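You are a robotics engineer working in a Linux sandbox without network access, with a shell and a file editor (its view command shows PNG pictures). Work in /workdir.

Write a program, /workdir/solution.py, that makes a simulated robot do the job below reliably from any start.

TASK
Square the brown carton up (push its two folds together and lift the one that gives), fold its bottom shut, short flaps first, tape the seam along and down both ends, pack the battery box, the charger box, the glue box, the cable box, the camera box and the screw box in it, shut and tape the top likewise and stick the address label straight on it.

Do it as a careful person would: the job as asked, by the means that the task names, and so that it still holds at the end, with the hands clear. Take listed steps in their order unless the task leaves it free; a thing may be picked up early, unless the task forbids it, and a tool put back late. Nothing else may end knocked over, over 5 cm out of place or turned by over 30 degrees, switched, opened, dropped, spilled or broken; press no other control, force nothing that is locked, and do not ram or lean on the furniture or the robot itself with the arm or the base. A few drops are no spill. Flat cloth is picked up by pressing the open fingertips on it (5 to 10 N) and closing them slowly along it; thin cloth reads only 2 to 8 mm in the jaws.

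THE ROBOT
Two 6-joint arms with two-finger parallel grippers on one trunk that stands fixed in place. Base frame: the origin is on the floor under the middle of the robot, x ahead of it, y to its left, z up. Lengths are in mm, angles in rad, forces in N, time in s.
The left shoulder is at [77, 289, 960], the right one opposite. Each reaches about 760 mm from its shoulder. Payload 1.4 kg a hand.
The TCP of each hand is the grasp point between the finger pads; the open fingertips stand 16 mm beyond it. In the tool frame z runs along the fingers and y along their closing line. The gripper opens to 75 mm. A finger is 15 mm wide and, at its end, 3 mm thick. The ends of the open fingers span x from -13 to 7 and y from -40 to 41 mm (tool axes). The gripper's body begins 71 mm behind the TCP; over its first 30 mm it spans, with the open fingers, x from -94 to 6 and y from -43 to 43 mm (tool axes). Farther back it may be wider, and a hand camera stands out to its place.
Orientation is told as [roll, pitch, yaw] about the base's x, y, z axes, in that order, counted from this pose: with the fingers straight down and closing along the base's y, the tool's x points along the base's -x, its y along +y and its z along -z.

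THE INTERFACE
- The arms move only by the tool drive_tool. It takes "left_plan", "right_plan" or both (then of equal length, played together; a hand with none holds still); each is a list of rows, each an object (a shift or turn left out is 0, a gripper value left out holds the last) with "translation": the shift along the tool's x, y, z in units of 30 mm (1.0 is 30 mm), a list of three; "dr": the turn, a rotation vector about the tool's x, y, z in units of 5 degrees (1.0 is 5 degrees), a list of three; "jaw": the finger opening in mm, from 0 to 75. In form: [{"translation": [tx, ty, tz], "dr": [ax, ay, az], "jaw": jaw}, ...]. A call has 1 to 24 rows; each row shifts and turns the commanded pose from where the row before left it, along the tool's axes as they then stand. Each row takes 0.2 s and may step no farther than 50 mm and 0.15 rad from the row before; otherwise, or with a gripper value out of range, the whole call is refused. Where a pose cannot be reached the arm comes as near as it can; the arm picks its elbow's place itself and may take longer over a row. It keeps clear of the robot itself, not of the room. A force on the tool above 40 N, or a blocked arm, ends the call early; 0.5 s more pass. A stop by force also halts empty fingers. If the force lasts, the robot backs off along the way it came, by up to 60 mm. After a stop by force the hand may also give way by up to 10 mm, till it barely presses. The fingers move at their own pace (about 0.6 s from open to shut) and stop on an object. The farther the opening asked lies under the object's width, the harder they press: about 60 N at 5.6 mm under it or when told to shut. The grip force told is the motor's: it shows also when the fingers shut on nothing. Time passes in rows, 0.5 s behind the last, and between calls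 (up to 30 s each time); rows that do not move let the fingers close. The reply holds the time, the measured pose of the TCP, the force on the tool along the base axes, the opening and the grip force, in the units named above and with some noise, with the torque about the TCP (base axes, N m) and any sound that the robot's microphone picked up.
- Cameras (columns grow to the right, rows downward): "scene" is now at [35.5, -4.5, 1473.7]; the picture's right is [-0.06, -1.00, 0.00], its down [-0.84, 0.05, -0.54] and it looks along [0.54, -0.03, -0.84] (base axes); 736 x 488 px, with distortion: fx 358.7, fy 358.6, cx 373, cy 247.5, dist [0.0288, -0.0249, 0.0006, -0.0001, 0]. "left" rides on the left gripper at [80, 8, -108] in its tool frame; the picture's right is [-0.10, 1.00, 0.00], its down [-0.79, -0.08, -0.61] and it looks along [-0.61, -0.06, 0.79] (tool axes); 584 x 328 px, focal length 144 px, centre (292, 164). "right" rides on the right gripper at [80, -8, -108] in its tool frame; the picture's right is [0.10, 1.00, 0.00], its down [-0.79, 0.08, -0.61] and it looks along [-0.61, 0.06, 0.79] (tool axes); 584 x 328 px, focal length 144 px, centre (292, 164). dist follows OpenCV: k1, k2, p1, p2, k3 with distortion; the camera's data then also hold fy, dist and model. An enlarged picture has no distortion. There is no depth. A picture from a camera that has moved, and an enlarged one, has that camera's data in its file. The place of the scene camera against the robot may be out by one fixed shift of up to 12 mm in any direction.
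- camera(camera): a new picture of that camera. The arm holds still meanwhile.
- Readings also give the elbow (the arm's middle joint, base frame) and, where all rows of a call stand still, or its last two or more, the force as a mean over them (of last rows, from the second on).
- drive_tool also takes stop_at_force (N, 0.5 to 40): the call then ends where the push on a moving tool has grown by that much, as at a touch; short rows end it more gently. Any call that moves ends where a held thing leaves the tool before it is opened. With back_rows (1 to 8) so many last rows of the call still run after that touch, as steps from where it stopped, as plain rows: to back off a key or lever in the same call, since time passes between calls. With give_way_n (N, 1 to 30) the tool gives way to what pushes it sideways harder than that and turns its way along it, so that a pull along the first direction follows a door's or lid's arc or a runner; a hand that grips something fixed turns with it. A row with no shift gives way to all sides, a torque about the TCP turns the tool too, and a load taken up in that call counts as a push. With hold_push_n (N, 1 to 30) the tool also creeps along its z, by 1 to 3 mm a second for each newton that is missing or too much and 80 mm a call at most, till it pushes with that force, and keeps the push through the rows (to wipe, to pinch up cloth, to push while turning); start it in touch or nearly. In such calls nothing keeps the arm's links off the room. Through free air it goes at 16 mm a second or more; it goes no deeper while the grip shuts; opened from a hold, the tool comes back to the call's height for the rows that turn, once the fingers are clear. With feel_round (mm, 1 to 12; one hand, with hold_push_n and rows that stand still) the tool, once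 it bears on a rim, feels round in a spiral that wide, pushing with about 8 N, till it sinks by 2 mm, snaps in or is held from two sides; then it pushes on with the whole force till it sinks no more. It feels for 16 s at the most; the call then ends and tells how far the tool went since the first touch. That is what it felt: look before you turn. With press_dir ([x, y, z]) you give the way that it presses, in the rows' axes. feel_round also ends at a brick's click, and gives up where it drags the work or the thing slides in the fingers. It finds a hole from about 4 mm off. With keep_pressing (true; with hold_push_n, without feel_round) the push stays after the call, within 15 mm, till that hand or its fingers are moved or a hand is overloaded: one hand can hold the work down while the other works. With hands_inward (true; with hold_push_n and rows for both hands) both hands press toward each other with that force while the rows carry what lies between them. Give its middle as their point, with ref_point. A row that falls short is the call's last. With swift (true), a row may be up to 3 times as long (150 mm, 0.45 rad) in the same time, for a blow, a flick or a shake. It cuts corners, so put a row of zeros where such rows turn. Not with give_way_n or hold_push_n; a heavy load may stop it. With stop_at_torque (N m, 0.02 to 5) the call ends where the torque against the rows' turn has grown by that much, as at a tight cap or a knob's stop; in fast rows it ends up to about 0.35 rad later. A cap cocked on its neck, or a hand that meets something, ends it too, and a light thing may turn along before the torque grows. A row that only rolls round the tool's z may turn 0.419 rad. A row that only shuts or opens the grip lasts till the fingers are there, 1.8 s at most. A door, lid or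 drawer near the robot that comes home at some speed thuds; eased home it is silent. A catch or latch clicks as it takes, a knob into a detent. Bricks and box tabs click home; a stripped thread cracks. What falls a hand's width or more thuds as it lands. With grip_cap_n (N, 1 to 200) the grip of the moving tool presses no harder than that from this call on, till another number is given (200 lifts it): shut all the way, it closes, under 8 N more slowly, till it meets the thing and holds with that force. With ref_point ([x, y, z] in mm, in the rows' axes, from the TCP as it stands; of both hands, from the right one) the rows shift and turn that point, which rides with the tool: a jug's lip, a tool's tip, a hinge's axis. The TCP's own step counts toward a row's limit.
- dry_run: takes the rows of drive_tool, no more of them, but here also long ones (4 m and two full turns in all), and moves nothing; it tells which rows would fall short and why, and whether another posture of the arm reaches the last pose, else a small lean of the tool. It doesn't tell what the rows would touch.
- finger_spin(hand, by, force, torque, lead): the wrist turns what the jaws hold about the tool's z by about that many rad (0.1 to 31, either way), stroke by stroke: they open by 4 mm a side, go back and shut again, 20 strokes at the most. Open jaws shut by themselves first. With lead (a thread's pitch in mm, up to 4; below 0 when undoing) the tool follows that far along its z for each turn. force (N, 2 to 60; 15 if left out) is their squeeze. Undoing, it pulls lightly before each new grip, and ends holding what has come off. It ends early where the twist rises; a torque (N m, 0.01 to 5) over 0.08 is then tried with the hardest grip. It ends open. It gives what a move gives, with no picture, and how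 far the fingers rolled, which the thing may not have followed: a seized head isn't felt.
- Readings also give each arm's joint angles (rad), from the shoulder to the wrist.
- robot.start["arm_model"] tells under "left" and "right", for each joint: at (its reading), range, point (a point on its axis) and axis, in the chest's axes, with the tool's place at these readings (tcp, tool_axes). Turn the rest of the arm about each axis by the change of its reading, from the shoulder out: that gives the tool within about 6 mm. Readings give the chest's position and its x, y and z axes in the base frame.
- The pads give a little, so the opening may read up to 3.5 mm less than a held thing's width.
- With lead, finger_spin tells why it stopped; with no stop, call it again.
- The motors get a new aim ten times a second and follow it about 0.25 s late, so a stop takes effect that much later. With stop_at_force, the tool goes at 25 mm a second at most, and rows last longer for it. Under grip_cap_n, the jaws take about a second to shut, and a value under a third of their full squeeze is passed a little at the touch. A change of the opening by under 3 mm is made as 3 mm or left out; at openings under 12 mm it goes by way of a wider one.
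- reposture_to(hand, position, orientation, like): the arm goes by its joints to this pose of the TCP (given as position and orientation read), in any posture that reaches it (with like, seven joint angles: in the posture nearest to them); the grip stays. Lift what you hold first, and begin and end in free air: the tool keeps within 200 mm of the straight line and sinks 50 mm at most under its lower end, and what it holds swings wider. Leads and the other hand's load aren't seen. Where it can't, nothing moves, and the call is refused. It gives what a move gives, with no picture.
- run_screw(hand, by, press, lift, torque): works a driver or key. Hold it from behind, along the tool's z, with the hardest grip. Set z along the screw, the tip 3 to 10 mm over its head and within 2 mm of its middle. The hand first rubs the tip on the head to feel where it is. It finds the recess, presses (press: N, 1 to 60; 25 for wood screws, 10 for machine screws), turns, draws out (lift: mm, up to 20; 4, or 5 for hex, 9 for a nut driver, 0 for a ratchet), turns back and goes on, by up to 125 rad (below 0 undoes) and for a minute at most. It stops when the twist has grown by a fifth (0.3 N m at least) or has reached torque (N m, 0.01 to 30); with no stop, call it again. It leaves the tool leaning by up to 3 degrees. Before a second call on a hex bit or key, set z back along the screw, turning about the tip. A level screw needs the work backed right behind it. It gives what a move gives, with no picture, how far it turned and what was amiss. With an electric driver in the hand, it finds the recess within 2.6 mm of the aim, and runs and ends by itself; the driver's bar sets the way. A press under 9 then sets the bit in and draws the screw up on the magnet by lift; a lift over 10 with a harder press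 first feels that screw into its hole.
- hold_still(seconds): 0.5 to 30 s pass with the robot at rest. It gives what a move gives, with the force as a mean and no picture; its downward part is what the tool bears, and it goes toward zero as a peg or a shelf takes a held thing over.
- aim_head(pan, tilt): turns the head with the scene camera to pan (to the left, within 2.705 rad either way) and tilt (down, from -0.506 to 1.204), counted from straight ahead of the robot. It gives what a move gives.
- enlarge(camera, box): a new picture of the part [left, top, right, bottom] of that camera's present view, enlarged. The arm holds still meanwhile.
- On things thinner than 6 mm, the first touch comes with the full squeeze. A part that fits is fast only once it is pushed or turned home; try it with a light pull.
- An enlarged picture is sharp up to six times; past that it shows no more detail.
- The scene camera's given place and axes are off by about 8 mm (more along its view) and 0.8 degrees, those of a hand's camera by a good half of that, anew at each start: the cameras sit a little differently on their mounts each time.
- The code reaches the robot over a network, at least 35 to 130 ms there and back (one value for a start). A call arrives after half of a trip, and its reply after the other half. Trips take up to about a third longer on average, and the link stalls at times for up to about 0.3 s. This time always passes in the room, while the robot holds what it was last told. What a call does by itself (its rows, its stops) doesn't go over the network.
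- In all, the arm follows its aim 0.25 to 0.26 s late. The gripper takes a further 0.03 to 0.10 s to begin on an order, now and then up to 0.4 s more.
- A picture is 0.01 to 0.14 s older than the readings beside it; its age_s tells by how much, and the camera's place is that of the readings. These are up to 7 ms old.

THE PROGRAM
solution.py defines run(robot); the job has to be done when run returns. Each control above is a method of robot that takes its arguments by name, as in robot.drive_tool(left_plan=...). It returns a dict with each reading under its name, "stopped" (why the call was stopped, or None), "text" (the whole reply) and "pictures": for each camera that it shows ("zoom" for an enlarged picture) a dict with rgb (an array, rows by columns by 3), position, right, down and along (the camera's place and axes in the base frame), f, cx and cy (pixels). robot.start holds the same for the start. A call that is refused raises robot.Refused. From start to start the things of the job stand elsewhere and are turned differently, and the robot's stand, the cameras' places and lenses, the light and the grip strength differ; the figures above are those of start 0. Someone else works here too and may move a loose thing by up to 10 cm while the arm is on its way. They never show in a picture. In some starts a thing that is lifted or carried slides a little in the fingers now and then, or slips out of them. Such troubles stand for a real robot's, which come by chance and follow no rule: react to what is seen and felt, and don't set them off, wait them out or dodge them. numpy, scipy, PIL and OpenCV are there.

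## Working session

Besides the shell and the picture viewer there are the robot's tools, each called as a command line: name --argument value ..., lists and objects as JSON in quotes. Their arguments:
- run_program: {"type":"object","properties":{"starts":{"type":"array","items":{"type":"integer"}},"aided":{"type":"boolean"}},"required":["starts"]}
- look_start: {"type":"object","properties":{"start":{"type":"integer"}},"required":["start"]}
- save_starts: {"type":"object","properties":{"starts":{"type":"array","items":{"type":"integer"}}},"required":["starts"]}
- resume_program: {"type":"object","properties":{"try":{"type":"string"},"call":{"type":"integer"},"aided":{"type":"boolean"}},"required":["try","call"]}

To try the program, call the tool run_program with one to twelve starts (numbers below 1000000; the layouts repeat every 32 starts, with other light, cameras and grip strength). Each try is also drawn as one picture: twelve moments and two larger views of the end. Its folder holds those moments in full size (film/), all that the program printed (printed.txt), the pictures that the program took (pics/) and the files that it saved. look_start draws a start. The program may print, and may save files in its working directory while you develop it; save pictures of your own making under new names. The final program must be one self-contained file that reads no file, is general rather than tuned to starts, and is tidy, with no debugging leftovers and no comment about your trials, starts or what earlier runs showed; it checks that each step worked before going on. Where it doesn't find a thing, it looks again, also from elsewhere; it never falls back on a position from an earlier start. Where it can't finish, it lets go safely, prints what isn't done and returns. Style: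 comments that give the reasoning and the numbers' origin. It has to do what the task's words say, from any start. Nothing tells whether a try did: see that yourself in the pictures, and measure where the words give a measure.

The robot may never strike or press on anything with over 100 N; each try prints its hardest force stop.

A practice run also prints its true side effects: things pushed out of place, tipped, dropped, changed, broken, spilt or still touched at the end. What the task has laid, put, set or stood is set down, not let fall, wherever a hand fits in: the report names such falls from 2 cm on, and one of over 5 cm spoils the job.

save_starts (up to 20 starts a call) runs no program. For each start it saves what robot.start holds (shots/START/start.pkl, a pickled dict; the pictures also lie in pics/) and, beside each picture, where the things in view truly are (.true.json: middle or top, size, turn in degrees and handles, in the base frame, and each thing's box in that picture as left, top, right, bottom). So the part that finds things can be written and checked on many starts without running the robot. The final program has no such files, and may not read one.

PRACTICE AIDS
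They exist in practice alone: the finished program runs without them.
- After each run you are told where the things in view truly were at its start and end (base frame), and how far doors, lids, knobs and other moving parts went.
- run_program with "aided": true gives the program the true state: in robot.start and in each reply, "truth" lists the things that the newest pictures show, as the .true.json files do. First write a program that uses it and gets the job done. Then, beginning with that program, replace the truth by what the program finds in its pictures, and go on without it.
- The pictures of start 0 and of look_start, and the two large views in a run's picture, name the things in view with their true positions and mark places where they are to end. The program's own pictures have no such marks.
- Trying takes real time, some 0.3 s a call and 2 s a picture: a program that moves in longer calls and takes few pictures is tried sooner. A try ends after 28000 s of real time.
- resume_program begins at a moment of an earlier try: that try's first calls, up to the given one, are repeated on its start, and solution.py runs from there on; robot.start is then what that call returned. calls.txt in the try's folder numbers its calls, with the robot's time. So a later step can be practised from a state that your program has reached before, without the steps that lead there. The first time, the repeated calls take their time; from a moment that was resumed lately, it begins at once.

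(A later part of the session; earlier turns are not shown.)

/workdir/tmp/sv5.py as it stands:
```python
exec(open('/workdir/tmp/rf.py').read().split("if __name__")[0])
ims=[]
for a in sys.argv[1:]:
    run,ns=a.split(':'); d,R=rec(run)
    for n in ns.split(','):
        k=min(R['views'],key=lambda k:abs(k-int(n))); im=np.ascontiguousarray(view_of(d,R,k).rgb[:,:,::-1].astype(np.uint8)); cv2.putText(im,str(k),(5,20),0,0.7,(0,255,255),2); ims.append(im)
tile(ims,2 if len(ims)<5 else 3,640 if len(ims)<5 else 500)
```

run_program --starts '[1118,1119,1120,1121,1122,1123,1124,1125,1126,1127,1128,1129]'

```text
start 1118: the program ran to its end; ended at 1329 s after 776 calls; force stops 0; side effects: none; picture: runs/138_start1118/film.png
truly, at the start (base frame, mm): brown carton middle [390.0, -105.0, 742.0], turned -90.0 degrees; battery box middle [304.0, 70.0, 749.0], turned 155.0 degrees; brown carton inside top [345.0, -105.0, 828.0], turned -90.0 degrees; charger box middle [273.0, 309.0, 757.0], turned 111.0 degrees; glue box middle [516.0, 278.0, 753.0], turned 138.0 degrees; cable box middle [560.0, -31.0, 752.0], turned 93.0 degrees; camera box middle [395.0, 165.0, 751.0], turned 3.0 degrees; screw box middle [375.0, 315.0, 750.0], turned -161.0 degrees; address label middle [565.0, 150.0, 815.0], turned -90.0 degrees; brown carton left bottom flap middle [300.0, -70.0, 749.0], turned to 0.0 degrees (shut 90.0, open 0.0); brown carton left wall middle [390.0, -70.0, 749.0], turned to 2.0 degrees (shut 90.0, open 0.0); brown carton front bottom flap middle [296.0, -105.0, 742.0], turned to 0.0 degrees (shut 90.0, open 0.0); brown carton left top flap middle [480.0, -70.0, 749.0], turned to 0.0 degrees (shut 90.0, open 0.0); brown carton front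 top flap middle [484.0, -105.0, 742.0], turned to 0.0 degrees (shut 90.0, open 0.0); brown carton back bottom flap middle [296.0, -275.0, 752.0], turned to 0.0 degrees (shut 90.0, open 0.0); brown carton back wall middle [390.0, -275.0, 752.0], turned to 178.0 degrees (shut 90.0, open 0.0)
truly, at the end (base frame, mm): brown carton middle [508.0, -45.0, 792.0], turned -46.0 degrees; address label middle [413.0, -139.0, 845.0], turned -136.0 degrees; red tape gun middle [394.0, -567.0, 769.0], turned -6.0 degrees
truly, parts that move: brown carton left bottom flap turns from 90 (shut) to 0 (open) degrees: 0 at the start, 0 to 160.9 on the way, 89.7 at the end; brown carton left wall turns from 90 (shut) to 0 (open) degrees: 2 at the start, 2 to 92.9 on the way, 91.8 at the end; brown carton front bottom flap turns from 90 (shut) to 0 (open) degrees: 0 at the start, -2.3 to 90.5 on the way, 90 at the end; brown carton left top flap turns from 90 (shut) to 0 (open) degrees: 0 at the start, 0 to 154.3 on the way, 91.1 at the end; brown carton front top flap turns from 90 (shut) to 0 (open) degrees: 0 at the start, -0.1 to 90.3 on the way, 90.3 at the end; brown carton back bottom flap turns from 90 (shut) to 0 (open) degrees: 0 at the start, -2.4 to 90.6 on the way, 90 at the end; brown carton back wall turns from 90 (shut) to 0 (open) degrees: 178 at the start, 45 to 178 on the way, 88.2 at the end; brown carton back top flap turns from 90 (shut) to 0 (open) degrees: 0 at the start, 0 to 90.3 on the way, 90.2 at the end
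The parcel is packed, taped and labelled.

start 1119: the program ran to its end; ended at 1386 s after 867 calls; force stops 1, the hardest at 40 N; side effects: order label is still touched; picture: runs/138_start1119/film.png
truly, at the start (base frame, mm): battery box middle [328.0, 129.0, 749.0], turned -31.0 degrees; brown carton inside top [372.0, -164.0, 828.0], turned -84.0 degrees; charger box middle [671.0, 226.0, 757.0], turned -136.0 degrees; glue box middle [369.0, 299.0, 753.0], turned -85.0 degrees; cable box middle [423.0, 5.0, 752.0], turned 3.0 degrees; camera box middle [554.0, 219.0, 751.0], turned 177.0 degrees; screw box middle [463.0, 127.0, 750.0], turned -125.0 degrees; address label middle [615.0, 100.0, 815.0], turned -90.0 degrees; brown carton left bottom flap middle [323.0, -133.0, 749.0], turned to 0.0 degrees (shut 90.0, open 0.0); brown carton front bottom flap middle [323.0, -169.0, 742.0], turned to 0.0 degrees (shut 90.0, open 0.0); brown carton left wall middle [413.0, -124.0, 749.0], turned to 2.0 degrees (shut 90.0, open 0.0); brown carton left top flap middle [502.0, -116.0, 749.0], turned to 0.0 degrees (shut 90.0, open 0.0); brown carton back bottom flap middle [340.0, -338.0, 752.0], turned to 0.0 degrees (shut 90.0, open 0.0); brown carton front top flap middle [509.0, -150.0, 742.0], turned to 0.0 degrees (shut 90.0, open 0.0); brown carton back wall middle [433.0, -328.0, 752.0], turned to 178.0 degrees (shut 90.0, open 0.0); brown carton back top flap middle [526.0, -319.0, 752.0], turned to 0.0 degrees (shut 90.0, open 0.0)
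truly, at the end (base frame, mm): brown carton middle [534.0, -59.0, 792.0], turned -50.0 degrees; address label middle [146.0, 525.0, 929.0], turned 61.0 degrees; red tape gun middle [480.0, -567.0, 769.0], turned 12.0 degrees
truly, parts that move: brown carton left bottom flap turns from 90 (shut) to 0 (open) degrees: 0 at the start, 0 to 152.2 on the way, 89.7 at the end; brown carton front bottom flap turns from 90 (shut) to 0 (open) degrees: 0 at the start, -0.1 to 90.3 on the way, 90 at the end; brown carton left wall turns from 90 (shut) to 0 (open) degrees: 2 at the start, 2 to 92.9 on the way, 88.8 at the end; brown carton left top flap turns from 90 (shut) to 0 (open) degrees: 0 at the start, 0 to 163.5 on the way, 96.7 at the end; brown carton back bottom flap turns from 90 (shut) to 0 (open) degrees: 0 at the start, 0 to 90.3 on the way, 90 at the end; brown carton front top flap turns from 90 (shut) to 0 (open) degrees: 0 at the start, -1.4 to 90.3 on the way, 90.3 at the end; brown carton back wall turns from 90 (shut) to 0 (open) degrees: 178 at the start, 45 to 178 on the way, 91.2 at the end; brown carton back top flap turns from 90 (shut) to 0 (open) degrees: 0 at the start, -0.3 to 90.3 on the way, 90.1 at the end
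square the carton up: the carton is not in sight as it should be
square the carton up: the carton is not in sight as it should be
square the carton up: the carton is not in sight as it should be
stick the label on: a move was cut short (stopped in row 1 (left hand): the force on the tool passed its limit at 40 N (the readings are from after the stop); the commanded pose is now the measured one)
stick the label on: the label is not in sight
stick the label on: the label is not in sight
stick the label on: the label is not in sight
stick the label on: the label is not in sight
stick the label on: the label is not in sight
Not done: stick the label on

start 1120: the program ran to its end; ended at 1358 s after 792 calls; force stops 0; side effects: none; picture: runs/138_start1120/film.png
truly, at the start (base frame, mm): battery box middle [346.0, 21.0, 749.0], turned -77.0 degrees; brown carton inside top [457.0, -125.0, 828.0], turned -102.0 degrees; charger box middle [384.0, 131.0, 757.0], turned -24.0 degrees; glue box middle [626.0, 223.0, 753.0], turned -175.0 degrees; cable box middle [577.0, 56.0, 752.0], turned -111.0 degrees; camera box middle [453.0, 259.0, 751.0], turned 21.0 degrees; screw box middle [490.0, 65.0, 750.0], turned -156.0 degrees; address label middle [674.0, 62.0, 815.0], turned -78.0 degrees; brown carton front bottom flap middle [409.0, -115.0, 742.0], turned to 0.0 degrees (shut 90.0, open 0.0); brown carton left bottom flap middle [420.0, -82.0, 749.0], turned to 0.0 degrees (shut 90.0, open 0.0); brown carton back bottom flap middle [375.0, -282.0, 752.0], turned to 0.0 degrees (shut 90.0, open 0.0); brown carton left wall middle [508.0, -100.0, 749.0], turned to 2.0 degrees (shut 90.0, open 0.0); brown carton back wall middle [467.0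, -301.0, 752.0], turned to 178.0 degrees (shut 90.0, open 0.0); brown carton left top flap middle [596.0, -118.0, 749.0], turned to 0.0 degrees (shut 90.0, open 0.0); brown carton back top flap middle [559.0, -320.0, 752.0], turned to 0.0 degrees (shut 90.0, open 0.0)
truly, at the end (base frame, mm): brown carton middle [476.0, -48.0, 792.0], turned -43.0 degrees; address label middle [393.0, -149.0, 845.0], turned -132.0 degrees
truly, parts that move: brown carton front bottom flap turns from 90 (shut) to 0 (open) degrees: 0 at the start, -0.1 to 90.3 on the way, 90 at the end; brown carton left bottom flap turns from 90 (shut) to 0 (open) degrees: 0 at the start, 0 to 153.3 on the way, 89.7 at the end; brown carton back bottom flap turns from 90 (shut) to 0 (open) degrees: 0 at the start, 0 to 90.3 on the way, 90 at the end; brown carton left wall turns from 90 (shut) to 0 (open) degrees: 2 at the start, 2 to 92.9 on the way, 88.3 at the end; brown carton back wall turns from 90 (shut) to 0 (open) degrees: 178 at the start, 45 to 178 on the way, 91.7 at the end; brown carton left top flap turns from 90 (shut) to 0 (open) degrees: 0 at the start, 0 to 159 on the way, 93.9 at the end; brown carton back top flap turns from 90 (shut) to 0 (open) degrees: 0 at the start, -1 to 90.3 on the way, 90.1 at the end; brown carton front top flap turns from 90 (shut) to 0 (open) degrees: 0 at the start, -1.5 to 90.4 on the way, 90.2 at the end
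The parcel is packed, taped and labelled.

start 1121: the program ran to its end; ended at 1366 s after 797 calls; force stops 0; side effects: none; picture: runs/138_start1121/film.png
truly, at the start (base frame, mm): brown carton middle [491.0, -140.0, 742.0], turned -61.0 degrees; battery box middle [402.0, 78.0, 749.0], turned 52.0 degrees; brown carton inside top [452.0, -162.0, 828.0], turned -61.0 degrees; charger box middle [456.0, 178.0, 757.0], turned 19.0 degrees; glue box middle [615.0, 360.0, 753.0], turned -123.0 degrees; cable box middle [556.0, 81.0, 752.0], turned 32.0 degrees; camera box middle [611.0, 178.0, 751.0], turned -4.0 degrees; screw box middle [400.0, 266.0, 750.0], turned 7.0 degrees; address label middle [737.0, 103.0, 815.0], turned -84.0 degrees; brown carton left bottom flap middle [395.0, -153.0, 749.0], turned to 0.0 degrees (shut 90.0, open 0.0); brown carton front bottom flap middle [408.0, -185.0, 742.0], turned to 0.0 degrees (shut 90.0, open 0.0); brown carton left wall middle [474.0, -109.0, 749.0], turned to 2.0 degrees (shut 90.0, open 0.0); brown carton left top flap middle [552.0, -66.0, 749.0], turned to 0.0 degrees (shut 90.0, open 0.0); brown carton back bottom flap middle [490.0, -334.0, 752.0], turned to 0.0 degrees (shut 90.0, open 0.0); brown carton front top flap middle [573.0, -95.0, 742.0], turned to 0.0 degrees (shut 90.0, open 0.0)
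truly, at the end (base frame, mm): brown carton middle [501.0, -36.0, 792.0], turned -47.0 degrees; address label middle [411.0, -124.0, 845.0], turned -136.0 degrees
truly, parts that move: brown carton left bottom flap turns from 90 (shut) to 0 (open) degrees: 0 at the start, -0.6 to 158.3 on the way, 89.7 at the end; brown carton front bottom flap turns from 90 (shut) to 0 (open) degrees: 0 at the start, -0.1 to 90.5 on the way, 90 at the end; brown carton left wall turns from 90 (shut) to 0 (open) degrees: 2 at the start, 2 to 94 on the way, 87.9 at the end; brown carton left top flap turns from 90 (shut) to 0 (open) degrees: 0 at the start, 0 to 163.2 on the way, 96.6 at the end; brown carton back bottom flap turns from 90 (shut) to 0 (open) degrees: 0 at the start, 0 to 90.6 on the way, 90 at the end; brown carton front top flap turns from 90 (shut) to 0 (open) degrees: 0 at the start, -1.4 to 90.4 on the way, 90.2 at the end; brown carton back wall turns from 90 (shut) to 0 (open) degrees: 178 at the start, 45 to 178 on the way, 92.1 at the end; brown carton back top flap turns from 90 (shut) to 0 (open) degrees: 0 at the start, 0 to 90.3 on the way, 90.1 at the end
square the carton up: the right hand cannot reach [ 498. -463.  783.]
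pack the glue box: a move was cut short (row 1 (row 1: the arm can't take that pose from this posture; short by 0.0 mm and 0.052 rad))
The parcel is packed, taped and labelled.

start 1122: the program ran to its end; ended at 1423 s after 841 calls; force stops 0; side effects: none; picture: runs/138_start1122/film.png
truly, at the start (base frame, mm): brown carton middle [475.0, -125.0, 742.0], turned -66.0 degrees; battery box middle [432.0, 261.0, 749.0], turned 111.0 degrees; brown carton inside top [435.0, -143.0, 828.0], turned -66.0 degrees; charger box middle [516.0, 243.0, 757.0], turned 87.0 degrees; glue box middle [568.0, 404.0, 753.0], turned 29.0 degrees; cable box middle [544.0, 83.0, 752.0], turned 165.0 degrees; camera box middle [444.0, 128.0, 751.0], turned -150.0 degrees; screw box middle [595.0, 165.0, 750.0], turned -164.0 degrees; address label middle [755.0, 221.0, 815.0], turned -92.0 degrees; brown carton left bottom flap middle [379.0, -129.0, 749.0], turned to 0.0 degrees (shut 90.0, open 0.0); brown carton front bottom flap middle [390.0, -163.0, 742.0], turned to 0.0 degrees (shut 90.0, open 0.0); brown carton left wall middle [461.0, -93.0, 749.0], turned to 2.0 degrees (shut 90.0, open 0.0); brown carton left top flap middle [544.0, -57.0, 749.0], turned to 0.0 degrees (shut 90.0, open 0.0); brown carton front top flap middle [561.0, -87.0, 742.0], turned to 0.0 degrees (shut 90.0, open 0.0); brown carton back bottom flap middle [458.0, -319.0, 752.0], turned to 0.0 degrees (shut 90.0, open 0.0); brown carton back wall middle [544.0, -281.0, 752.0], turned to 178.0 degrees (shut 90.0, open 0.0)
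truly, at the end (base frame, mm): brown carton middle [498.0, -37.0, 792.0], turned -46.0 degrees; address label middle [410.0, -128.0, 845.0], turned -136.0 degrees
truly, parts that move: brown carton left bottom flap turns from 90 (shut) to 0 (open) degrees: 0 at the start, 0 to 154.8 on the way, 89.7 at the end; brown carton front bottom flap turns from 90 (shut) to 0 (open) degrees: 0 at the start, -2 to 90.4 on the way, 90 at the end; brown carton left wall turns from 90 (shut) to 0 (open) degrees: 2 at the start, 2 to 93.8 on the way, 89.2 at the end; brown carton left top flap turns from 90 (shut) to 0 (open) degrees: 0 at the start, -0.1 to 156.3 on the way, 92.3 at the end; brown carton front top flap turns from 90 (shut) to 0 (open) degrees: 0 at the start, -1.6 to 90.4 on the way, 90.3 at the end; brown carton back bottom flap turns from 90 (shut) to 0 (open) degrees: 0 at the start, -2.1 to 90.4 on the way, 90 at the end; brown carton back wall turns from 90 (shut) to 0 (open) degrees: 178 at the start, 45 to 178 on the way, 90.8 at the end; brown carton back top flap turns from 90 (shut) to 0 (open) degrees: 0 at the start, 0 to 90.4 on the way, 90.2 at the end
tape the top: a move was cut short (stopped in row 3 (right hand): the held thing left the tool; the commanded pose is now the measured one)
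the gun has slipped out
tape the top: a move was cut short (stopped in row 9 (right hand): the held thing left the tool; the commanded pose is now the measured one)
the gun has slipped out
The parcel is packed, taped and labelled.

start 1123: the program ran to its end; ended at 1356 s after 737 calls; force stops 0; side effects: none; picture: runs/138_start1123/film.png
truly, at the start (base frame, mm): battery box middle [333.0, 6.0, 749.0], turned 125.0 degrees; brown carton inside top [351.0, -228.0, 828.0], turned -99.0 degrees; charger box middle [369.0, 258.0, 757.0], turned -5.0 degrees; glue box middle [356.0, 138.0, 753.0], turned 102.0 degrees; cable box middle [473.0, -13.0, 752.0], turned 27.0 degrees; camera box middle [446.0, 67.0, 751.0], turned 4.0 degrees; screw box middle [578.0, 196.0, 750.0], turned 90.0 degrees; address label middle [645.0, 44.0, 815.0], turned -113.0 degrees; brown carton left bottom flap middle [312.0, -186.0, 749.0], turned to 0.0 degrees (shut 90.0, open 0.0); brown carton front bottom flap middle [303.0, -220.0, 742.0], turned to 0.0 degrees (shut 90.0, open 0.0); brown carton left wall middle [401.0, -201.0, 749.0], turned to 2.0 degrees (shut 90.0, open 0.0); brown carton back bottom flap middle [275.0, -388.0, 752.0], turned to 0.0 degrees (shut 90.0, open 0.0); brown carton back wall middle [368.0, -403.0, 752.0], turned to 178.0 degrees (shut 90.0, open 0.0); brown carton left top flap middle [490.0, -216.0, 749.0], turned to 0.0 degrees (shut 90.0, open 0.0); brown carton front top flap middle [488.0, -251.0, 742.0], turned to 0.0 degrees (shut 90.0, open 0.0); brown carton back top flap middle [460.0, -418.0, 752.0], turned to 0.0 degrees (shut 90.0, open 0.0)
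truly, at the end (base frame, mm): brown carton middle [501.0, -35.0, 792.0], turned -47.0 degrees; address label middle [405.0, -126.0, 845.0], turned -137.0 degrees; red tape gun middle [462.0, -660.0, 769.0], turned 9.0 degrees
truly, parts that move: brown carton left bottom flap turns from 90 (shut) to 0 (open) degrees: 0 at the start, -0.5 to 158.9 on the way, 89.7 at the end; brown carton front bottom flap turns from 90 (shut) to 0 (open) degrees: 0 at the start, -1.9 to 90.4 on the way, 90 at the end; brown carton left wall turns from 90 (shut) to 0 (open) degrees: 2 at the start, 2 to 93.1 on the way, 87.8 at the end; brown carton back bottom flap turns from 90 (shut) to 0 (open) degrees: 0 at the start, -2.1 to 90.4 on the way, 90 at the end; brown carton back wall turns from 90 (shut) to 0 (open) degrees: 178 at the start, 45 to 178 on the way, 92.2 at the end; brown carton left top flap turns from 90 (shut) to 0 (open) degrees: 0 at the start, 0 to 159.5 on the way, 94.5 at the end; brown carton front top flap turns from 90 (shut) to 0 (open) degrees: 0 at the start, -1.5 to 90.3 on the way, 90.2 at the end; brown carton back top flap turns from 90 (shut) to 0 (open) degrees: 0 at the start, 0 to 90.3 on the way, 90.1 at the end
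The parcel is packed, taped and labelled.

start 1124: the program ran to its end; ended at 1461 s after 817 calls; force stops 0; side effects: none; picture: runs/138_start1124/film.png
truly, at the start (base frame, mm): battery box middle [385.0, -65.0, 749.0], turned 2.0 degrees; brown carton inside top [484.0, -221.0, 828.0], turned -90.0 degrees; charger box middle [469.0, -19.0, 757.0], turned 85.0 degrees; glue box middle [373.0, 155.0, 753.0], turned 14.0 degrees; cable box middle [545.0, -24.0, 752.0], turned 69.0 degrees; camera box middle [480.0, 163.0, 751.0], turned -36.0 degrees; screw box middle [622.0, 127.0, 750.0], turned 40.0 degrees; address label middle [665.0, 0.0, 815.0], turned -90.0 degrees; brown carton front bottom flap middle [435.0, -221.0, 742.0], turned to 0.0 degrees (shut 90.0, open 0.0); brown carton left bottom flap middle [439.0, -186.0, 749.0], turned to 0.0 degrees (shut 90.0, open 0.0); brown carton back bottom flap middle [435.0, -391.0, 752.0], turned to 0.0 degrees (shut 90.0, open 0.0); brown carton left wall middle [529.0, -186.0, 749.0], turned to 2.0 degrees (shut 90.0, open 0.0); brown carton back wall middle [528.0, -391.0, 752.0], turned to 178.0 degrees (shut 90.0, open 0.0); brown carton left top flap middle [619.0, -186.0, 749.0], turned to 0.0 degrees (shut 90.0, open 0.0); brown carton front top flap middle [623.0, -221.0, 742.0], turned to 0.0 degrees (shut 90.0, open 0.0); brown carton back top flap middle [622.0, -391.0, 752.0], turned to 0.0 degrees (shut 90.0, open 0.0)
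truly, at the end (base frame, mm): brown carton middle [484.0, -72.0, 792.0], turned -45.0 degrees; address label middle [396.0, -170.0, 845.0], turned -135.0 degrees; brown carton back wall middle [359.0, -193.0, 792.0], turned to 88.7 degrees (shut 90.0, open 0.0)
truly, parts that move: brown carton front bottom flap turns from 90 (shut) to 0 (open) degrees: 0 at the start, -0.1 to 90.4 on the way, 90 at the end; brown carton left bottom flap turns from 90 (shut) to 0 (open) degrees: 0 at the start, -0.7 to 161 on the way, 89.7 at the end; brown carton back bottom flap turns from 90 (shut) to 0 (open) degrees: 0 at the start, 0 to 90.5 on the way, 90 at the end; brown carton left wall turns from 90 (shut) to 0 (open) degrees: 2 at the start, 2 to 92.9 on the way, 91.3 at the end; brown carton back wall turns from 90 (shut) to 0 (open) degrees: 178 at the start, 45 to 178 on the way, 88.7 at the end; brown carton left top flap turns from 90 (shut) to 0 (open) degrees: 0 at the start, 0 to 152.8 on the way, 90.2 at the end; brown carton front top flap turns from 90 (shut) to 0 (open) degrees: 0 at the start, -1.5 to 90.3 on the way, 90.2 at the end; brown carton back top flap turns from 90 (shut) to 0 (open) degrees: 0 at the start, -1.3 to 90.3 on the way, 90.1 at the end
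The parcel is packed, taped and labelled.

start 1125: the program ran to its end; ended at 1436 s after 840 calls; force stops 1, the hardest at 40 N; side effects: none; picture: runs/138_start1125/film.png
truly, at the start (base frame, mm): brown carton middle [440.0, -255.0, 742.0], turned -90.0 degrees; battery box middle [345.0, -55.0, 749.0], turned 165.0 degrees; brown carton inside top [395.0, -255.0, 828.0], turned -90.0 degrees; charger box middle [329.0, 20.0, 757.0], turned -3.0 degrees; glue box middle [391.0, 116.0, 753.0], turned 82.0 degrees; cable box middle [518.0, -70.0, 752.0], turned -33.0 degrees; camera box middle [508.0, 45.0, 751.0], turned -125.0 degrees; screw box middle [291.0, 178.0, 750.0], turned -126.0 degrees; address label middle [615.0, 0.0, 815.0], turned -90.0 degrees; brown carton left bottom flap middle [350.0, -220.0, 749.0], turned to 0.0 degrees (shut 90.0, open 0.0); brown carton front bottom flap middle [346.0, -255.0, 742.0], turned to 0.0 degrees (shut 90.0, open 0.0); brown carton back bottom flap middle [346.0, -425.0, 752.0], turned to 0.0 degrees (shut 90.0, open 0.0); brown carton left wall middle [440.0, -220.0, 749.0], turned to 2.0 degrees (shut 90.0, open 0.0); brown carton back wall middle [440.0, -425.0, 752.0], turned to 178.0 degrees (shut 90.0, open 0.0); brown carton left top flap middle [530.0, -220.0, 749.0], turned to 0.0 degrees (shut 90.0, open 0.0); brown carton front top flap middle [534.0, -255.0, 742.0], turned to 0.0 degrees (shut 90.0, open 0.0)
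truly, at the end (base frame, mm): brown carton middle [484.0, -98.0, 792.0], turned -45.0 degrees; brown carton inside top [423.0, -160.0, 748.0], turned -45.0 degrees; address label middle [396.0, -193.0, 845.0], turned -134.0 degrees; red tape gun middle [420.0, -714.0, 769.0], turned -5.0 degrees; brown carton back wall middle [359.0, -219.0, 792.0], turned to 88.6 degrees (shut 90.0, open 0.0)
truly, parts that move: brown carton left bottom flap turns from 90 (shut) to 0 (open) degrees: 0 at the start, -1 to 155.1 on the way, 89.7 at the end; brown carton front bottom flap turns from 90 (shut) to 0 (open) degrees: 0 at the start, -0.1 to 90.4 on the way, 90 at the end; brown carton back bottom flap turns from 90 (shut) to 0 (open) degrees: 0 at the start, 0 to 90.4 on the way, 90 at the end; brown carton left wall turns from 90 (shut) to 0 (open) degrees: 2 at the start, 2 to 93 on the way, 91.4 at the end; brown carton back wall turns from 90 (shut) to 0 (open) degrees: 178 at the start, 45 to 178 on the way, 88.6 at the end; brown carton left top flap turns from 90 (shut) to 0 (open) degrees: 0 at the start, 0 to 152.1 on the way, 90.2 at the end; brown carton front top flap turns from 90 (shut) to 0 (open) degrees: 0 at the start, -1.5 to 90.4 on the way, 90.3 at the end; brown carton back top flap turns from 90 (shut) to 0 (open) degrees: 0 at the start, 0 to 90.4 on the way, 90.1 at the end
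tape the bottom: a move was cut short (stopped in row 1 (right hand): the force on the tool passed its limit at 40 N (the readings are from after the stop); the commanded pose is now the measured one)
tape the top: the gun could not be picked up
The parcel is packed, taped and labelled.

start 1126: the program ran to its end; ended at 1348 s after 739 calls; force stops 0; side effects: none; picture: runs/138_start1126/film.png
truly, at the start (base frame, mm): battery box middle [377.0, 176.0, 749.0], turned -175.0 degrees; brown carton inside top [395.0, -55.0, 828.0], turned -90.0 degrees; charger box middle [277.0, 219.0, 757.0], turned 88.0 degrees; glue box middle [316.0, 311.0, 753.0], turned 32.0 degrees; cable box middle [499.0, 123.0, 752.0], turned 109.0 degrees; camera box middle [470.0, 236.0, 751.0], turned 79.0 degrees; screw box middle [525.0, 360.0, 750.0], turned -80.0 degrees; address label middle [615.0, 200.0, 815.0], turned -90.0 degrees; brown carton left bottom flap middle [350.0, -20.0, 749.0], turned to 0.0 degrees (shut 90.0, open 0.0); brown carton front bottom flap middle [346.0, -55.0, 742.0], turned to 0.0 degrees (shut 90.0, open 0.0); brown carton back bottom flap middle [346.0, -225.0, 752.0], turned to 0.0 degrees (shut 90.0, open 0.0); brown carton left wall middle [440.0, -20.0, 749.0], turned to 2.0 degrees (shut 90.0, open 0.0); brown carton back wall middle [440.0, -225.0, 752.0], turned to 178.0 degrees (shut 90.0, open 0.0); brown carton left top flap middle [530.0, -20.0, 749.0], turned to 0.0 degrees (shut 90.0, open 0.0); brown carton front top flap middle [534.0, -55.0, 742.0], turned to 0.0 degrees (shut 90.0, open 0.0); label feeder middle [641.0, 200.0, 777.0], turned -90.0 degrees
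truly, at the end (base frame, mm): brown carton middle [480.0, -24.0, 792.0], turned -47.0 degrees; address label middle [388.0, -115.0, 845.0], turned -136.0 degrees; red tape gun middle [448.0, -521.0, 769.0], turned 4.0 degrees
truly, parts that move: brown carton left bottom flap turns from 90 (shut) to 0 (open) degrees: 0 at the start, 0 to 160 on the way, 89.7 at the end; brown carton front bottom flap turns from 90 (shut) to 0 (open) degrees: 0 at the start, -0.7 to 90.6 on the way, 90 at the end; brown carton back bottom flap turns from 90 (shut) to 0 (open) degrees: 0 at the start, -0.7 to 90.6 on the way, 90 at the end; brown carton left wall turns from 90 (shut) to 0 (open) degrees: 2 at the start, 2 to 93 on the way, 90.2 at the end; brown carton back wall turns from 90 (shut) to 0 (open) degrees: 178 at the start, 45 to 178 on the way, 89.8 at the end; brown carton left top flap turns from 90 (shut) to 0 (open) degrees: 0 at the start, -0.6 to 156.8 on the way, 92.7 at the end; brown carton front top flap turns from 90 (shut) to 0 (open) degrees: 0 at the start, -1.5 to 90.4 on the way, 90.3 at the end; brown carton back top flap turns from 90 (shut) to 0 (open) degrees: 0 at the start, 0 to 90.4 on the way, 90.2 at the end
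The parcel is packed, taped and labelled.

start 1127: the program ran to its end; ended at 1432 s after 801 calls; force stops 0; side effects: none; picture: runs/138_start1127/film.png
truly, at the start (base frame, mm): brown carton middle [470.0, -71.0, 742.0], turned -88.0 degrees; battery box middle [548.0, 251.0, 749.0], turned 145.0 degrees; brown carton inside top [426.0, -72.0, 828.0], turned -88.0 degrees; charger box middle [555.0, 368.0, 757.0], turned 29.0 degrees; glue box middle [422.0, 217.0, 753.0], turned 10.0 degrees; cable box middle [505.0, 136.0, 752.0], turned 14.0 degrees; screw box middle [409.0, 397.0, 750.0], turned 131.0 degrees; address label middle [756.0, 189.0, 815.0], turned -84.0 degrees; brown carton left bottom flap middle [379.0, -39.0, 749.0], turned to 0.0 degrees (shut 90.0, open 0.0); brown carton front bottom flap middle [376.0, -74.0, 742.0], turned to 0.0 degrees (shut 90.0, open 0.0); brown carton left wall middle [469.0, -36.0, 749.0], turned to 2.0 degrees (shut 90.0, open 0.0); brown carton back bottom flap middle [383.0, -244.0, 752.0], turned to 0.0 degrees (shut 90.0, open 0.0); brown carton left top flap middle [559.0, -32.0, 749.0], turned to 0.0 degrees (shut 90.0, open 0.0); brown carton back wall middle [476.0, -240.0, 752.0], turned to 178.0 degrees (shut 90.0, open 0.0); brown carton back top flap middle [570.0, -237.0, 752.0], turned to 0.0 degrees (shut 90.0, open 0.0)
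truly, at the end (base frame, mm): brown carton middle [509.0, -9.0, 792.0], turned -42.0 degrees; address label middle [426.0, -105.0, 846.0], turned -132.0 degrees
truly, parts that move: brown carton left bottom flap turns from 90 (shut) to 0 (open) degrees: 0 at the start, -0.3 to 156.8 on the way, 89.7 at the end; brown carton front bottom flap turns from 90 (shut) to 0 (open) degrees: 0 at the start, -1.5 to 90.4 on the way, 90 at the end; brown carton left wall turns from 90 (shut) to 0 (open) degrees: 2 at the start, 2 to 93 on the way, 91.7 at the end; brown carton back bottom flap turns from 90 (shut) to 0 (open) degrees: 0 at the start, -1.5 to 90.4 on the way, 90 at the end; brown carton left top flap turns from 90 (shut) to 0 (open) degrees: 0 at the start, -0.2 to 153 on the way, 90.7 at the end; brown carton back wall turns from 90 (shut) to 0 (open) degrees: 178 at the start, 45 to 178 on the way, 88.3 at the end; brown carton back top flap turns from 90 (shut) to 0 (open) degrees: 0 at the start, 0 to 90.3 on the way, 90.2 at the end; brown carton front top flap turns from 90 (shut) to 0 (open) degrees: 0 at the start, -1.5 to 90.4 on the way, 90.3 at the end
The parcel is packed, taped and labelled.

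start 1128: the program ran to its end; ended at 1280 s after 750 calls; force stops 0; side effects: none; picture: runs/138_start1128/film.png
truly, at the start (base frame, mm): battery box middle [368.0, 43.0, 749.0], turned -103.0 degrees; brown carton inside top [452.0, -165.0, 828.0], turned -99.0 degrees; charger box middle [535.0, 92.0, 757.0], turned 8.0 degrees; glue box middle [390.0, 164.0, 753.0], turned -22.0 degrees; cable box middle [414.0, 265.0, 752.0], turned 1.0 degrees; camera box middle [561.0, 265.0, 751.0], turned 72.0 degrees; screw box middle [521.0, 7.0, 750.0], turned 42.0 degrees; address label middle [653.0, 166.0, 815.0], turned -82.0 degrees; brown carton left bottom flap middle [412.0, -123.0, 749.0], turned to 0.0 degrees (shut 90.0, open 0.0); brown carton front bottom flap middle [403.0, -158.0, 742.0], turned to 0.0 degrees (shut 90.0, open 0.0); brown carton left wall middle [501.0, -137.0, 749.0], turned to 2.0 degrees (shut 90.0, open 0.0); brown carton back bottom flap middle [377.0, -325.0, 752.0], turned to 0.0 degrees (shut 90.0, open 0.0); brown carton back wall middle [469.0, -340.0, 752.0], turned to 178.0 degrees (shut 90.0, open 0.0); brown carton left top flap middle [590.0, -151.0, 749.0], turned to 0.0 degrees (shut 90.0, open 0.0); label feeder middle [678.0, 170.0, 777.0], turned -82.0 degrees; brown carton back top flap middle [562.0, -354.0, 752.0], turned to 0.0 degrees (shut 90.0, open 0.0)
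truly, at the end (base frame, mm): brown carton middle [503.0, -34.0, 792.0], turned -42.0 degrees; address label middle [425.0, -133.0, 845.0], turned -130.0 degrees
truly, parts that move: brown carton left bottom flap turns from 90 (shut) to 0 (open) degrees: 0 at the start, 0 to 158.5 on the way, 89.7 at the end; brown carton front bottom flap turns from 90 (shut) to 0 (open) degrees: 0 at the start, -1.9 to 90.5 on the way, 90 at the end; brown carton left wall turns from 90 (shut) to 0 (open) degrees: 2 at the start, 2 to 92.9 on the way, 90.1 at the end; brown carton back bottom flap turns from 90 (shut) to 0 (open) degrees: 0 at the start, -2.1 to 90.5 on the way, 90 at the end; brown carton back wall turns from 90 (shut) to 0 (open) degrees: 178 at the start, 45 to 178 on the way, 89.9 at the end; brown carton left top flap turns from 90 (shut) to 0 (open) degrees: 0 at the start, -0.7 to 153.9 on the way, 90.7 at the end; brown carton back top flap turns from 90 (shut) to 0 (open) degrees: 0 at the start, 0 to 90.3 on the way, 90.1 at the end; brown carton front top flap turns from 90 (shut) to 0 (open) degrees: 0 at the start, -1.5 to 90.3 on the way, 90.3 at the end
make room: a move was cut short (stopped in row 10 (left hand): the held thing left the tool; the commanded pose is now the measured one)
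the charger has slipped out
The parcel is packed, taped and labelled.

start 1129: the program ran to its end; ended at 1469 s after 835 calls; force stops 1, the hardest at 40 N; side effects: none; picture: runs/138_start1129/film.png
truly, at the start (base frame, mm): brown carton middle [390.0, -105.0, 742.0], turned -90.0 degrees; battery box middle [288.0, 334.0, 749.0], turned -87.0 degrees; brown carton inside top [345.0, -105.0, 828.0], turned -90.0 degrees; charger box middle [507.0, 279.0, 757.0], turned 3.0 degrees; glue box middle [406.0, 192.0, 753.0], turned 133.0 degrees; cable box middle [430.0, 85.0, 752.0], turned -6.0 degrees; camera box middle [228.0, 168.0, 751.0], turned -123.0 degrees; screw box middle [307.0, 113.0, 750.0], turned 71.0 degrees; address label middle [565.0, 150.0, 815.0], turned -90.0 degrees; brown carton left bottom flap middle [300.0, -70.0, 749.0], turned to 0.0 degrees (shut 90.0, open 0.0); brown carton front bottom flap middle [296.0, -105.0, 742.0], turned to 0.0 degrees (shut 90.0, open 0.0); brown carton left wall middle [390.0, -70.0, 749.0], turned to 2.0 degrees (shut 90.0, open 0.0); brown carton back bottom flap middle [296.0, -275.0, 752.0], turned to 0.0 degrees (shut 90.0, open 0.0); label feeder middle [591.0, 150.0, 777.0], turned -90.0 degrees; brown carton left top flap middle [480.0, -70.0, 749.0], turned to 0.0 degrees (shut 90.0, open 0.0); brown carton front top flap middle [484.0, -105.0, 742.0], turned to 0.0 degrees (shut 90.0, open 0.0)
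truly, at the end (base frame, mm): brown carton middle [505.0, -36.0, 792.0], turned -48.0 degrees; address label middle [408.0, -128.0, 845.0], turned -138.0 degrees; red tape gun middle [394.0, -565.0, 769.0], turned -9.0 degrees
truly, parts that move: brown carton left bottom flap turns from 90 (shut) to 0 (open) degrees: 0 at the start, -0.3 to 155.8 on the way, 89.7 at the end; brown carton front bottom flap turns from 90 (shut) to 0 (open) degrees: 0 at the start, -0.1 to 90.5 on the way, 90 at the end; brown carton left wall turns from 90 (shut) to 0 (open) degrees: 2 at the start, 2 to 92.9 on the way, 89.7 at the end; brown carton back bottom flap turns from 90 (shut) to 0 (open) degrees: 0 at the start, 0 to 90.5 on the way, 90 at the end; brown carton left top flap turns from 90 (shut) to 0 (open) degrees: 0 at the start, 0 to 151 on the way, 89.9 at the end; brown carton front top flap turns from 90 (shut) to 0 (open) degrees: 0 at the start, -1.5 to 90.3 on the way, 90.2 at the end; brown carton back wall turns from 90 (shut) to 0 (open) degrees: 178 at the start, 45 to 178 on the way, 90.3 at the end; brown carton back top flap turns from 90 (shut) to 0 (open) degrees: 0 at the start, -0.1 to 90.3 on the way, 90.1 at the end
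square the carton up: a move was cut short (stopped in row 6 (left hand): the force on the tool passed its limit at 40 N (the readings are from after the stop); the commanded pose is now the measured one)
square the carton up: the right fold did not give
The parcel is packed, taped and labelled.
```

```bash
cd /workdir; n=$(grep -n '===== stick' runs/138_start1119/log.txt | cut -d: -f1); sed -n "$n,$((n+42))p" runs/138_start1119/log.txt | grep -v 'FIT carton' | cut -c1-150; grep -n "def take_label" -A92 src/job.py | sed -n '11,92p' | cut -d- -f2- | cut -c1-200
```

```text
[746 1267] ===== stick the label on
[746 1267] > stick_label
[746 1267]  > take_label
[748 1267]   FIT label 1.00 [748] [606.3 100.5   0.2 815. ] | true None
[749 1273]   m24 l:[553 216 860] lag[ -41 -116  -15] P[0 0 0] w24 
[750 1274]   m5 l:[509  99 843] lag[3 2 2] P[0 0 0] w24 
[751 1274]   FIT label 0.95 [751] [602.5 100.2   0.  814.8] | true None
[752 1276]   m3 l:[537  89 842] lag[ -9  11 -27] P[0 0 0] w24 
[753 1276]   m1 l:[537  90 840] lag[ -9  10 -26] P[0 0 0] w24 
[754 1277]   m1 l:[536  90 839] lag[ -9  10 -24] P[0 0 0] w23 
[755 1278]   m1 l:[526 106 812] lag[ 1 -6  3] P[0 0 0] w24 
[756 1278]   m1 l:[518 111 790] lag[ 10 -11  25] P[0 0 0] w24 
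[757 1280]   m6 l:[554 108 794] lag[ 9 -8 21] P[0 0 0] w24 
[758 1281]   m1 l:[557 106 797] lag[ 6 -5 17] P[0 0 0] w24 
[759 1282]   m1 l:[562 103 813] lag[ 1 -3  2] P[0 0 0] w24 
[760 1283]   m5 l:[558 104 822] lag[ 4 -4  7] P[0 0 0] w24 
[761 1284]   m1 l:[558 105 821] lag[ 4 -4  8] P[0 0 0] w0 
[762 1290]   m24 l:[467 104 951] lag[-5 -4 18] P[0 0 0] w0 
[763 1291]   m2 l:[461 103 965] lag[ 1 -3  3] P[0 0 0] w0 
[764 1291]   FIT label 1.00 [764] [601.9 101.   -0.1 817.5] | true None
[765 1292]   m4 l:[508  98 848] lag[-2  3 -1] P[0 0 0] w24 
[766 1292]   FIT label 0.93 [766] [600.3 103.4  -0.3 816.3] | true None
[767 1294]   m4 l:[527 103 816] lag[-2  1  1] P[0 0 0] w24 
[768 1294]   m1 l:[525 102 814] lag[0 1 2] P[0 0 0] w24 
[769 1295]   m1 l:[524 103 814] lag[1 0 3] P[0 0 0] w24 
[770 1296]   m1 l:[524 102 816] lag[1 2 1] P[0 0 0] w24 
[771 1296]   m1 l:[525 105 816] lag[ 0 -1  1] P[0 0 0] w24 
[772 1298]   m7 l:[564 104 818] lag[ 0 -1 -2] P[0 0 0] w24 
[773 1299]   m1 l:[563 106 813] lag[ 0 -2  4] P[0 0 0] w24 
[774 1300]   m1 l:[563 103 815] lag[1 1 1] P[0 0 0] w24 
[775 1302]   m5 l:[563 101 831] lag[ 0  3 -1] P[0 0 0] w24 
[778 1304]   m1 l:[558 100 825] lag[0 0 0] P[0 0 0] w0 
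[778 1304]   EXC take_label Failed('a move was cut short (stopped in row 1 (left hand): the force on the tool passed its limit at 40 N (the readings a
[778 1304]  EXC stick_label Failed('a move was cut short (stopped in row 1 (left hand): the force on the tool passed its limit at 40 N (the readings a
[778 1304] > back_off
[779 1305]  m3 l:[558 100 825] lag[0 0 0] P[0 0 0] w0 r:[ 149 -539  982] lag[0 0 0] P[0 0 0] w0 
[780 1307]  m5 l:[526 111 869] lag[2 0 3] P[0 0 0] w0 
[781 1308]  m1 r:[ 149 -539  982] lag[0 0 0] P[0 0 0] w0 
[781 1308] > stick_label
[781 1308]  > take_label
[782 1313]   m24 l:[193 564 957] lag[-41 -22  27] P[0 0 0] w0 
[783 1314]   m2 l:[150 542 983] lag[1 0 1] P[0 0 0] w0 

        def pose(along, up):
            return label_pose(self.world["label"], along, self.world["label"][3] + up, *grasp)

        def on_feeder():
            return scene.locate("label", [scene.look("left")], (5, 5, 2, 5), play=12)

        # The label will slant as the fingers do: they rise first, amply, so that they do not dig it into the feeder.
        rise = LABEL_STIFF * cos(grasp[2]) + 5
        for along in LABEL_GRIP + vec(0, 3, 6):
            scene.go("left", pose(-95, 30), jaw=24)
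            if not on_feeder():
                raise Failed("the label is not where it was")
            arms.line("left", pose(-75, 0), step=12)
            arms.settle("left")
            arms.line("left", pose(along, 0), step=6)
            arms.settle("left", tries=2)
            arms.line("left", pose(along, rise), step=3)
            arms.grip("left", 0)
            arms.follow({"left": [pose(along - back, rise + up) for back, up in ((10, 8), (30, 25), (60, 60), (100, 140))]}, step=7)
            if not on_feeder():
                break
        else:
            raise Failed("the label has stayed on its feeder")
        self.held["left"] = "label", grasp[:2]
        # It hangs down at about 47 degrees.
        hanging = np.array([(21, 0, -22, 38), (50, 0, -51, 38)])
        arms.arm["left"].carried = carried_along(hanging, inverse(label_pose(np.zeros(3), 0, 0, *grasp[:2])))

    def stick_label(self):
        arms, scene = self.arms, self.scene
        if not self.holds("left"):
            self.take_label()
        top, spot, grasp = TOP[3], label_spot(self.carton), self.held["left"][1]
        scene.go("left", label_pose(spot, -11, top + 110, *grasp))
        arms.line("left", label_pose(spot, -11, top + 88, *grasp))
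        arms.settle("left")
        # Its far end touches first, and the hand swings down about that.
        arms.follow({"left": [label_pose(spot, along, top + up, *grasp) for along, up in ((-11, 70), (-21, 55), (-31, 35), (-39, 18), (-42, 10))]}, step=6)
        arms.arm["left"].carried = EMPTY

        def dab(along, across, then=lambda: None):
            arms.line("right", dab_pose(spot, along, across, 12), step=15)
            arms.line("right", dab_pose(spot, along, across), push=-4 * Z, step=4)
            then()
            arms.line("right", dab_pose(spot, along, across, 12), push=0 * Z, step=6)

        def slip_off():
            arms.grip("left", 14)
            arms.line("left", label_pose(spot, -85, top + 11, *grasp), step=5)
            self.forget("left")

        scene.go("right", dab_pose(spot, 42, 0, 40), jaw=0)
        dab(42, 0, slip_off)
        arms.line("left", label_pose(spot, -130, top + 50, *grasp))
        scene.rest("left")
        for along, across in ((0, 0), (-42, 22), (-42, -22), (42, -22), (42, 22)):
            dab(along, across)
        arms.shift("right", 40 * Z)
        self.check_carton()
        self.world["label"] = np.r_[spot, top]
        if not scene.locate("label", [scene.look_closer("carton")]):
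            raise Failed("the label is not on the carton")

    def return_gun(self):
        for _ in range(4):
            self.refind("gun")
            if self.holds("right") and self.plan.grasp_room("gun", self.gun_home, self.held["right"][1], self.scene.blocks("gun")) > -0.8:
                self.put("right", self.gun_home)
            self.lay_gun_down()
            # Well within the 50 mm and 30 degrees that are allowed.
            if np.linalg.norm((self.world["gun"] - self.gun_home)[:2]) < 25 and abs(wrap(self.world["gun"][2] - self.gun_home[2])) < 15:
                return
            blocks = self.scene.blocks("gun")
            grasp, mark = best_of(grasps_for("gun"), lambda grasp: min(self.plan.grasp_room("gun", self.world["gun"], grasp, blocks),
                                                                      self.plan.grasp_room("gun", self.gun_home, squared(grasp), blocks)))
            if mark < -0.3:
                self.park("gun")
            else:
                self.take("gun", grasp)
        raise Failed("the tape gun could not be put back")
```

```bash
cd /workdir && grep -n "def label_grasp" -A32 src/plan.py | cut -d- -f2- | cut -c1-200; n=$(grep -n '===== stick' runs/138_start1119/log.txt | cut -d: -f1); sed -n "$((n-2)),$((n+5))p" runs/138_start1119/log.txt | grep 'FIT carton' | cut -c1-130;  python3 -W ignore tmp/sv5.py 138_start1119:748,751,764,766
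```

```text
143:    def label_grasp(self, place):
        """The roll, skew and lean with which the left hand gets at the label past the shut carton, and their rating.
        Steep fingers bend the label against its feeder, and may squeeze it out."""
        label, carton = self.scene.world["label"], (*on_table(place, MIDDLE[3]), vec(HALF_WIDE, HALF_LONG, HALF_HIGH) + CARD)
        return best_of([(roll, skew, lean) for lean in (78, 70, 60) for skew in (0, -18, -35, 18) for roll in (90, -90)], lambda grasp: min(
            0.45 if grasp[2] < 70 else 1, *(self.scene.room("left", label_pose(label, along, LABEL_HEIGHT, *grasp), [carton], jaw=26) for along in (-95, LABEL_GRIP)),
            *(self.scene.room("left", label_pose(label_spot(place), along, TOP[3] + up, *grasp[:2]), []) for along, up in ((-11, 110), (-85, 11)))))

    def labelling_needs(self, place):
        def poses():
            yield "right", dab_pose(label_spot(place), -42, 22), (0, 0, -4), EMPTY
            yield "right", dab_pose(label_spot(place), 42, 22, 40), (0, 0, 0), EMPTY
            yield from self.poking(moving_way(self.taping, place, 3))
        return footprint(place, (-92, 92), (-126, 126)), min(self.support(place, 65), self.label_grasp(place)[1]), poses()

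    def drag_route(self, start):
        """Where the flat carton is dragged to: straight to the squaring place, or by way of one other."""
        end, blocks = self.squaring, self.fixtures + STAND
        if distance(start, end) < 1:
            return []
        least = min(10, *(gap(flat_footprint(place), blocks) for place in (start, end)))

        def swept(stops):
            return [flat_between(a, b, t) for a, b in zip([start] + stops, stops) for t in np.linspace(0, 1, 2 + int(distance(a, b) / 30))]

        def rating(stops):
            return min(min(1.3 + (gap(flat_footprint(place), blocks) - least) / 10, (local(place, 0, -HALF_WIDE, 0)[0] - self.near - 80) / 15)
                       for place in swept(stops))

        halfway = flat_between(start, end, 0.5)
        detours = places_near(halfway, halfway[0] + np.arange(-90, 31, 30), halfway[1] + np.arange(-120, 61, 30), (start[2], halfway[2], end[2]))
        stops, _ = best_of([[end]] + [[via, end] for via in detours], rating)
        self.keep_out = np.vstack([self.keep_out, *map(flat_footprint, swept(stops))])
[747 1267]   FIT carton 0.85 [747] [ 442.2 -102.5   44.    88.9   90.    90.    90.    90.    90.    90.    90.    90.     3. ] | 
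```

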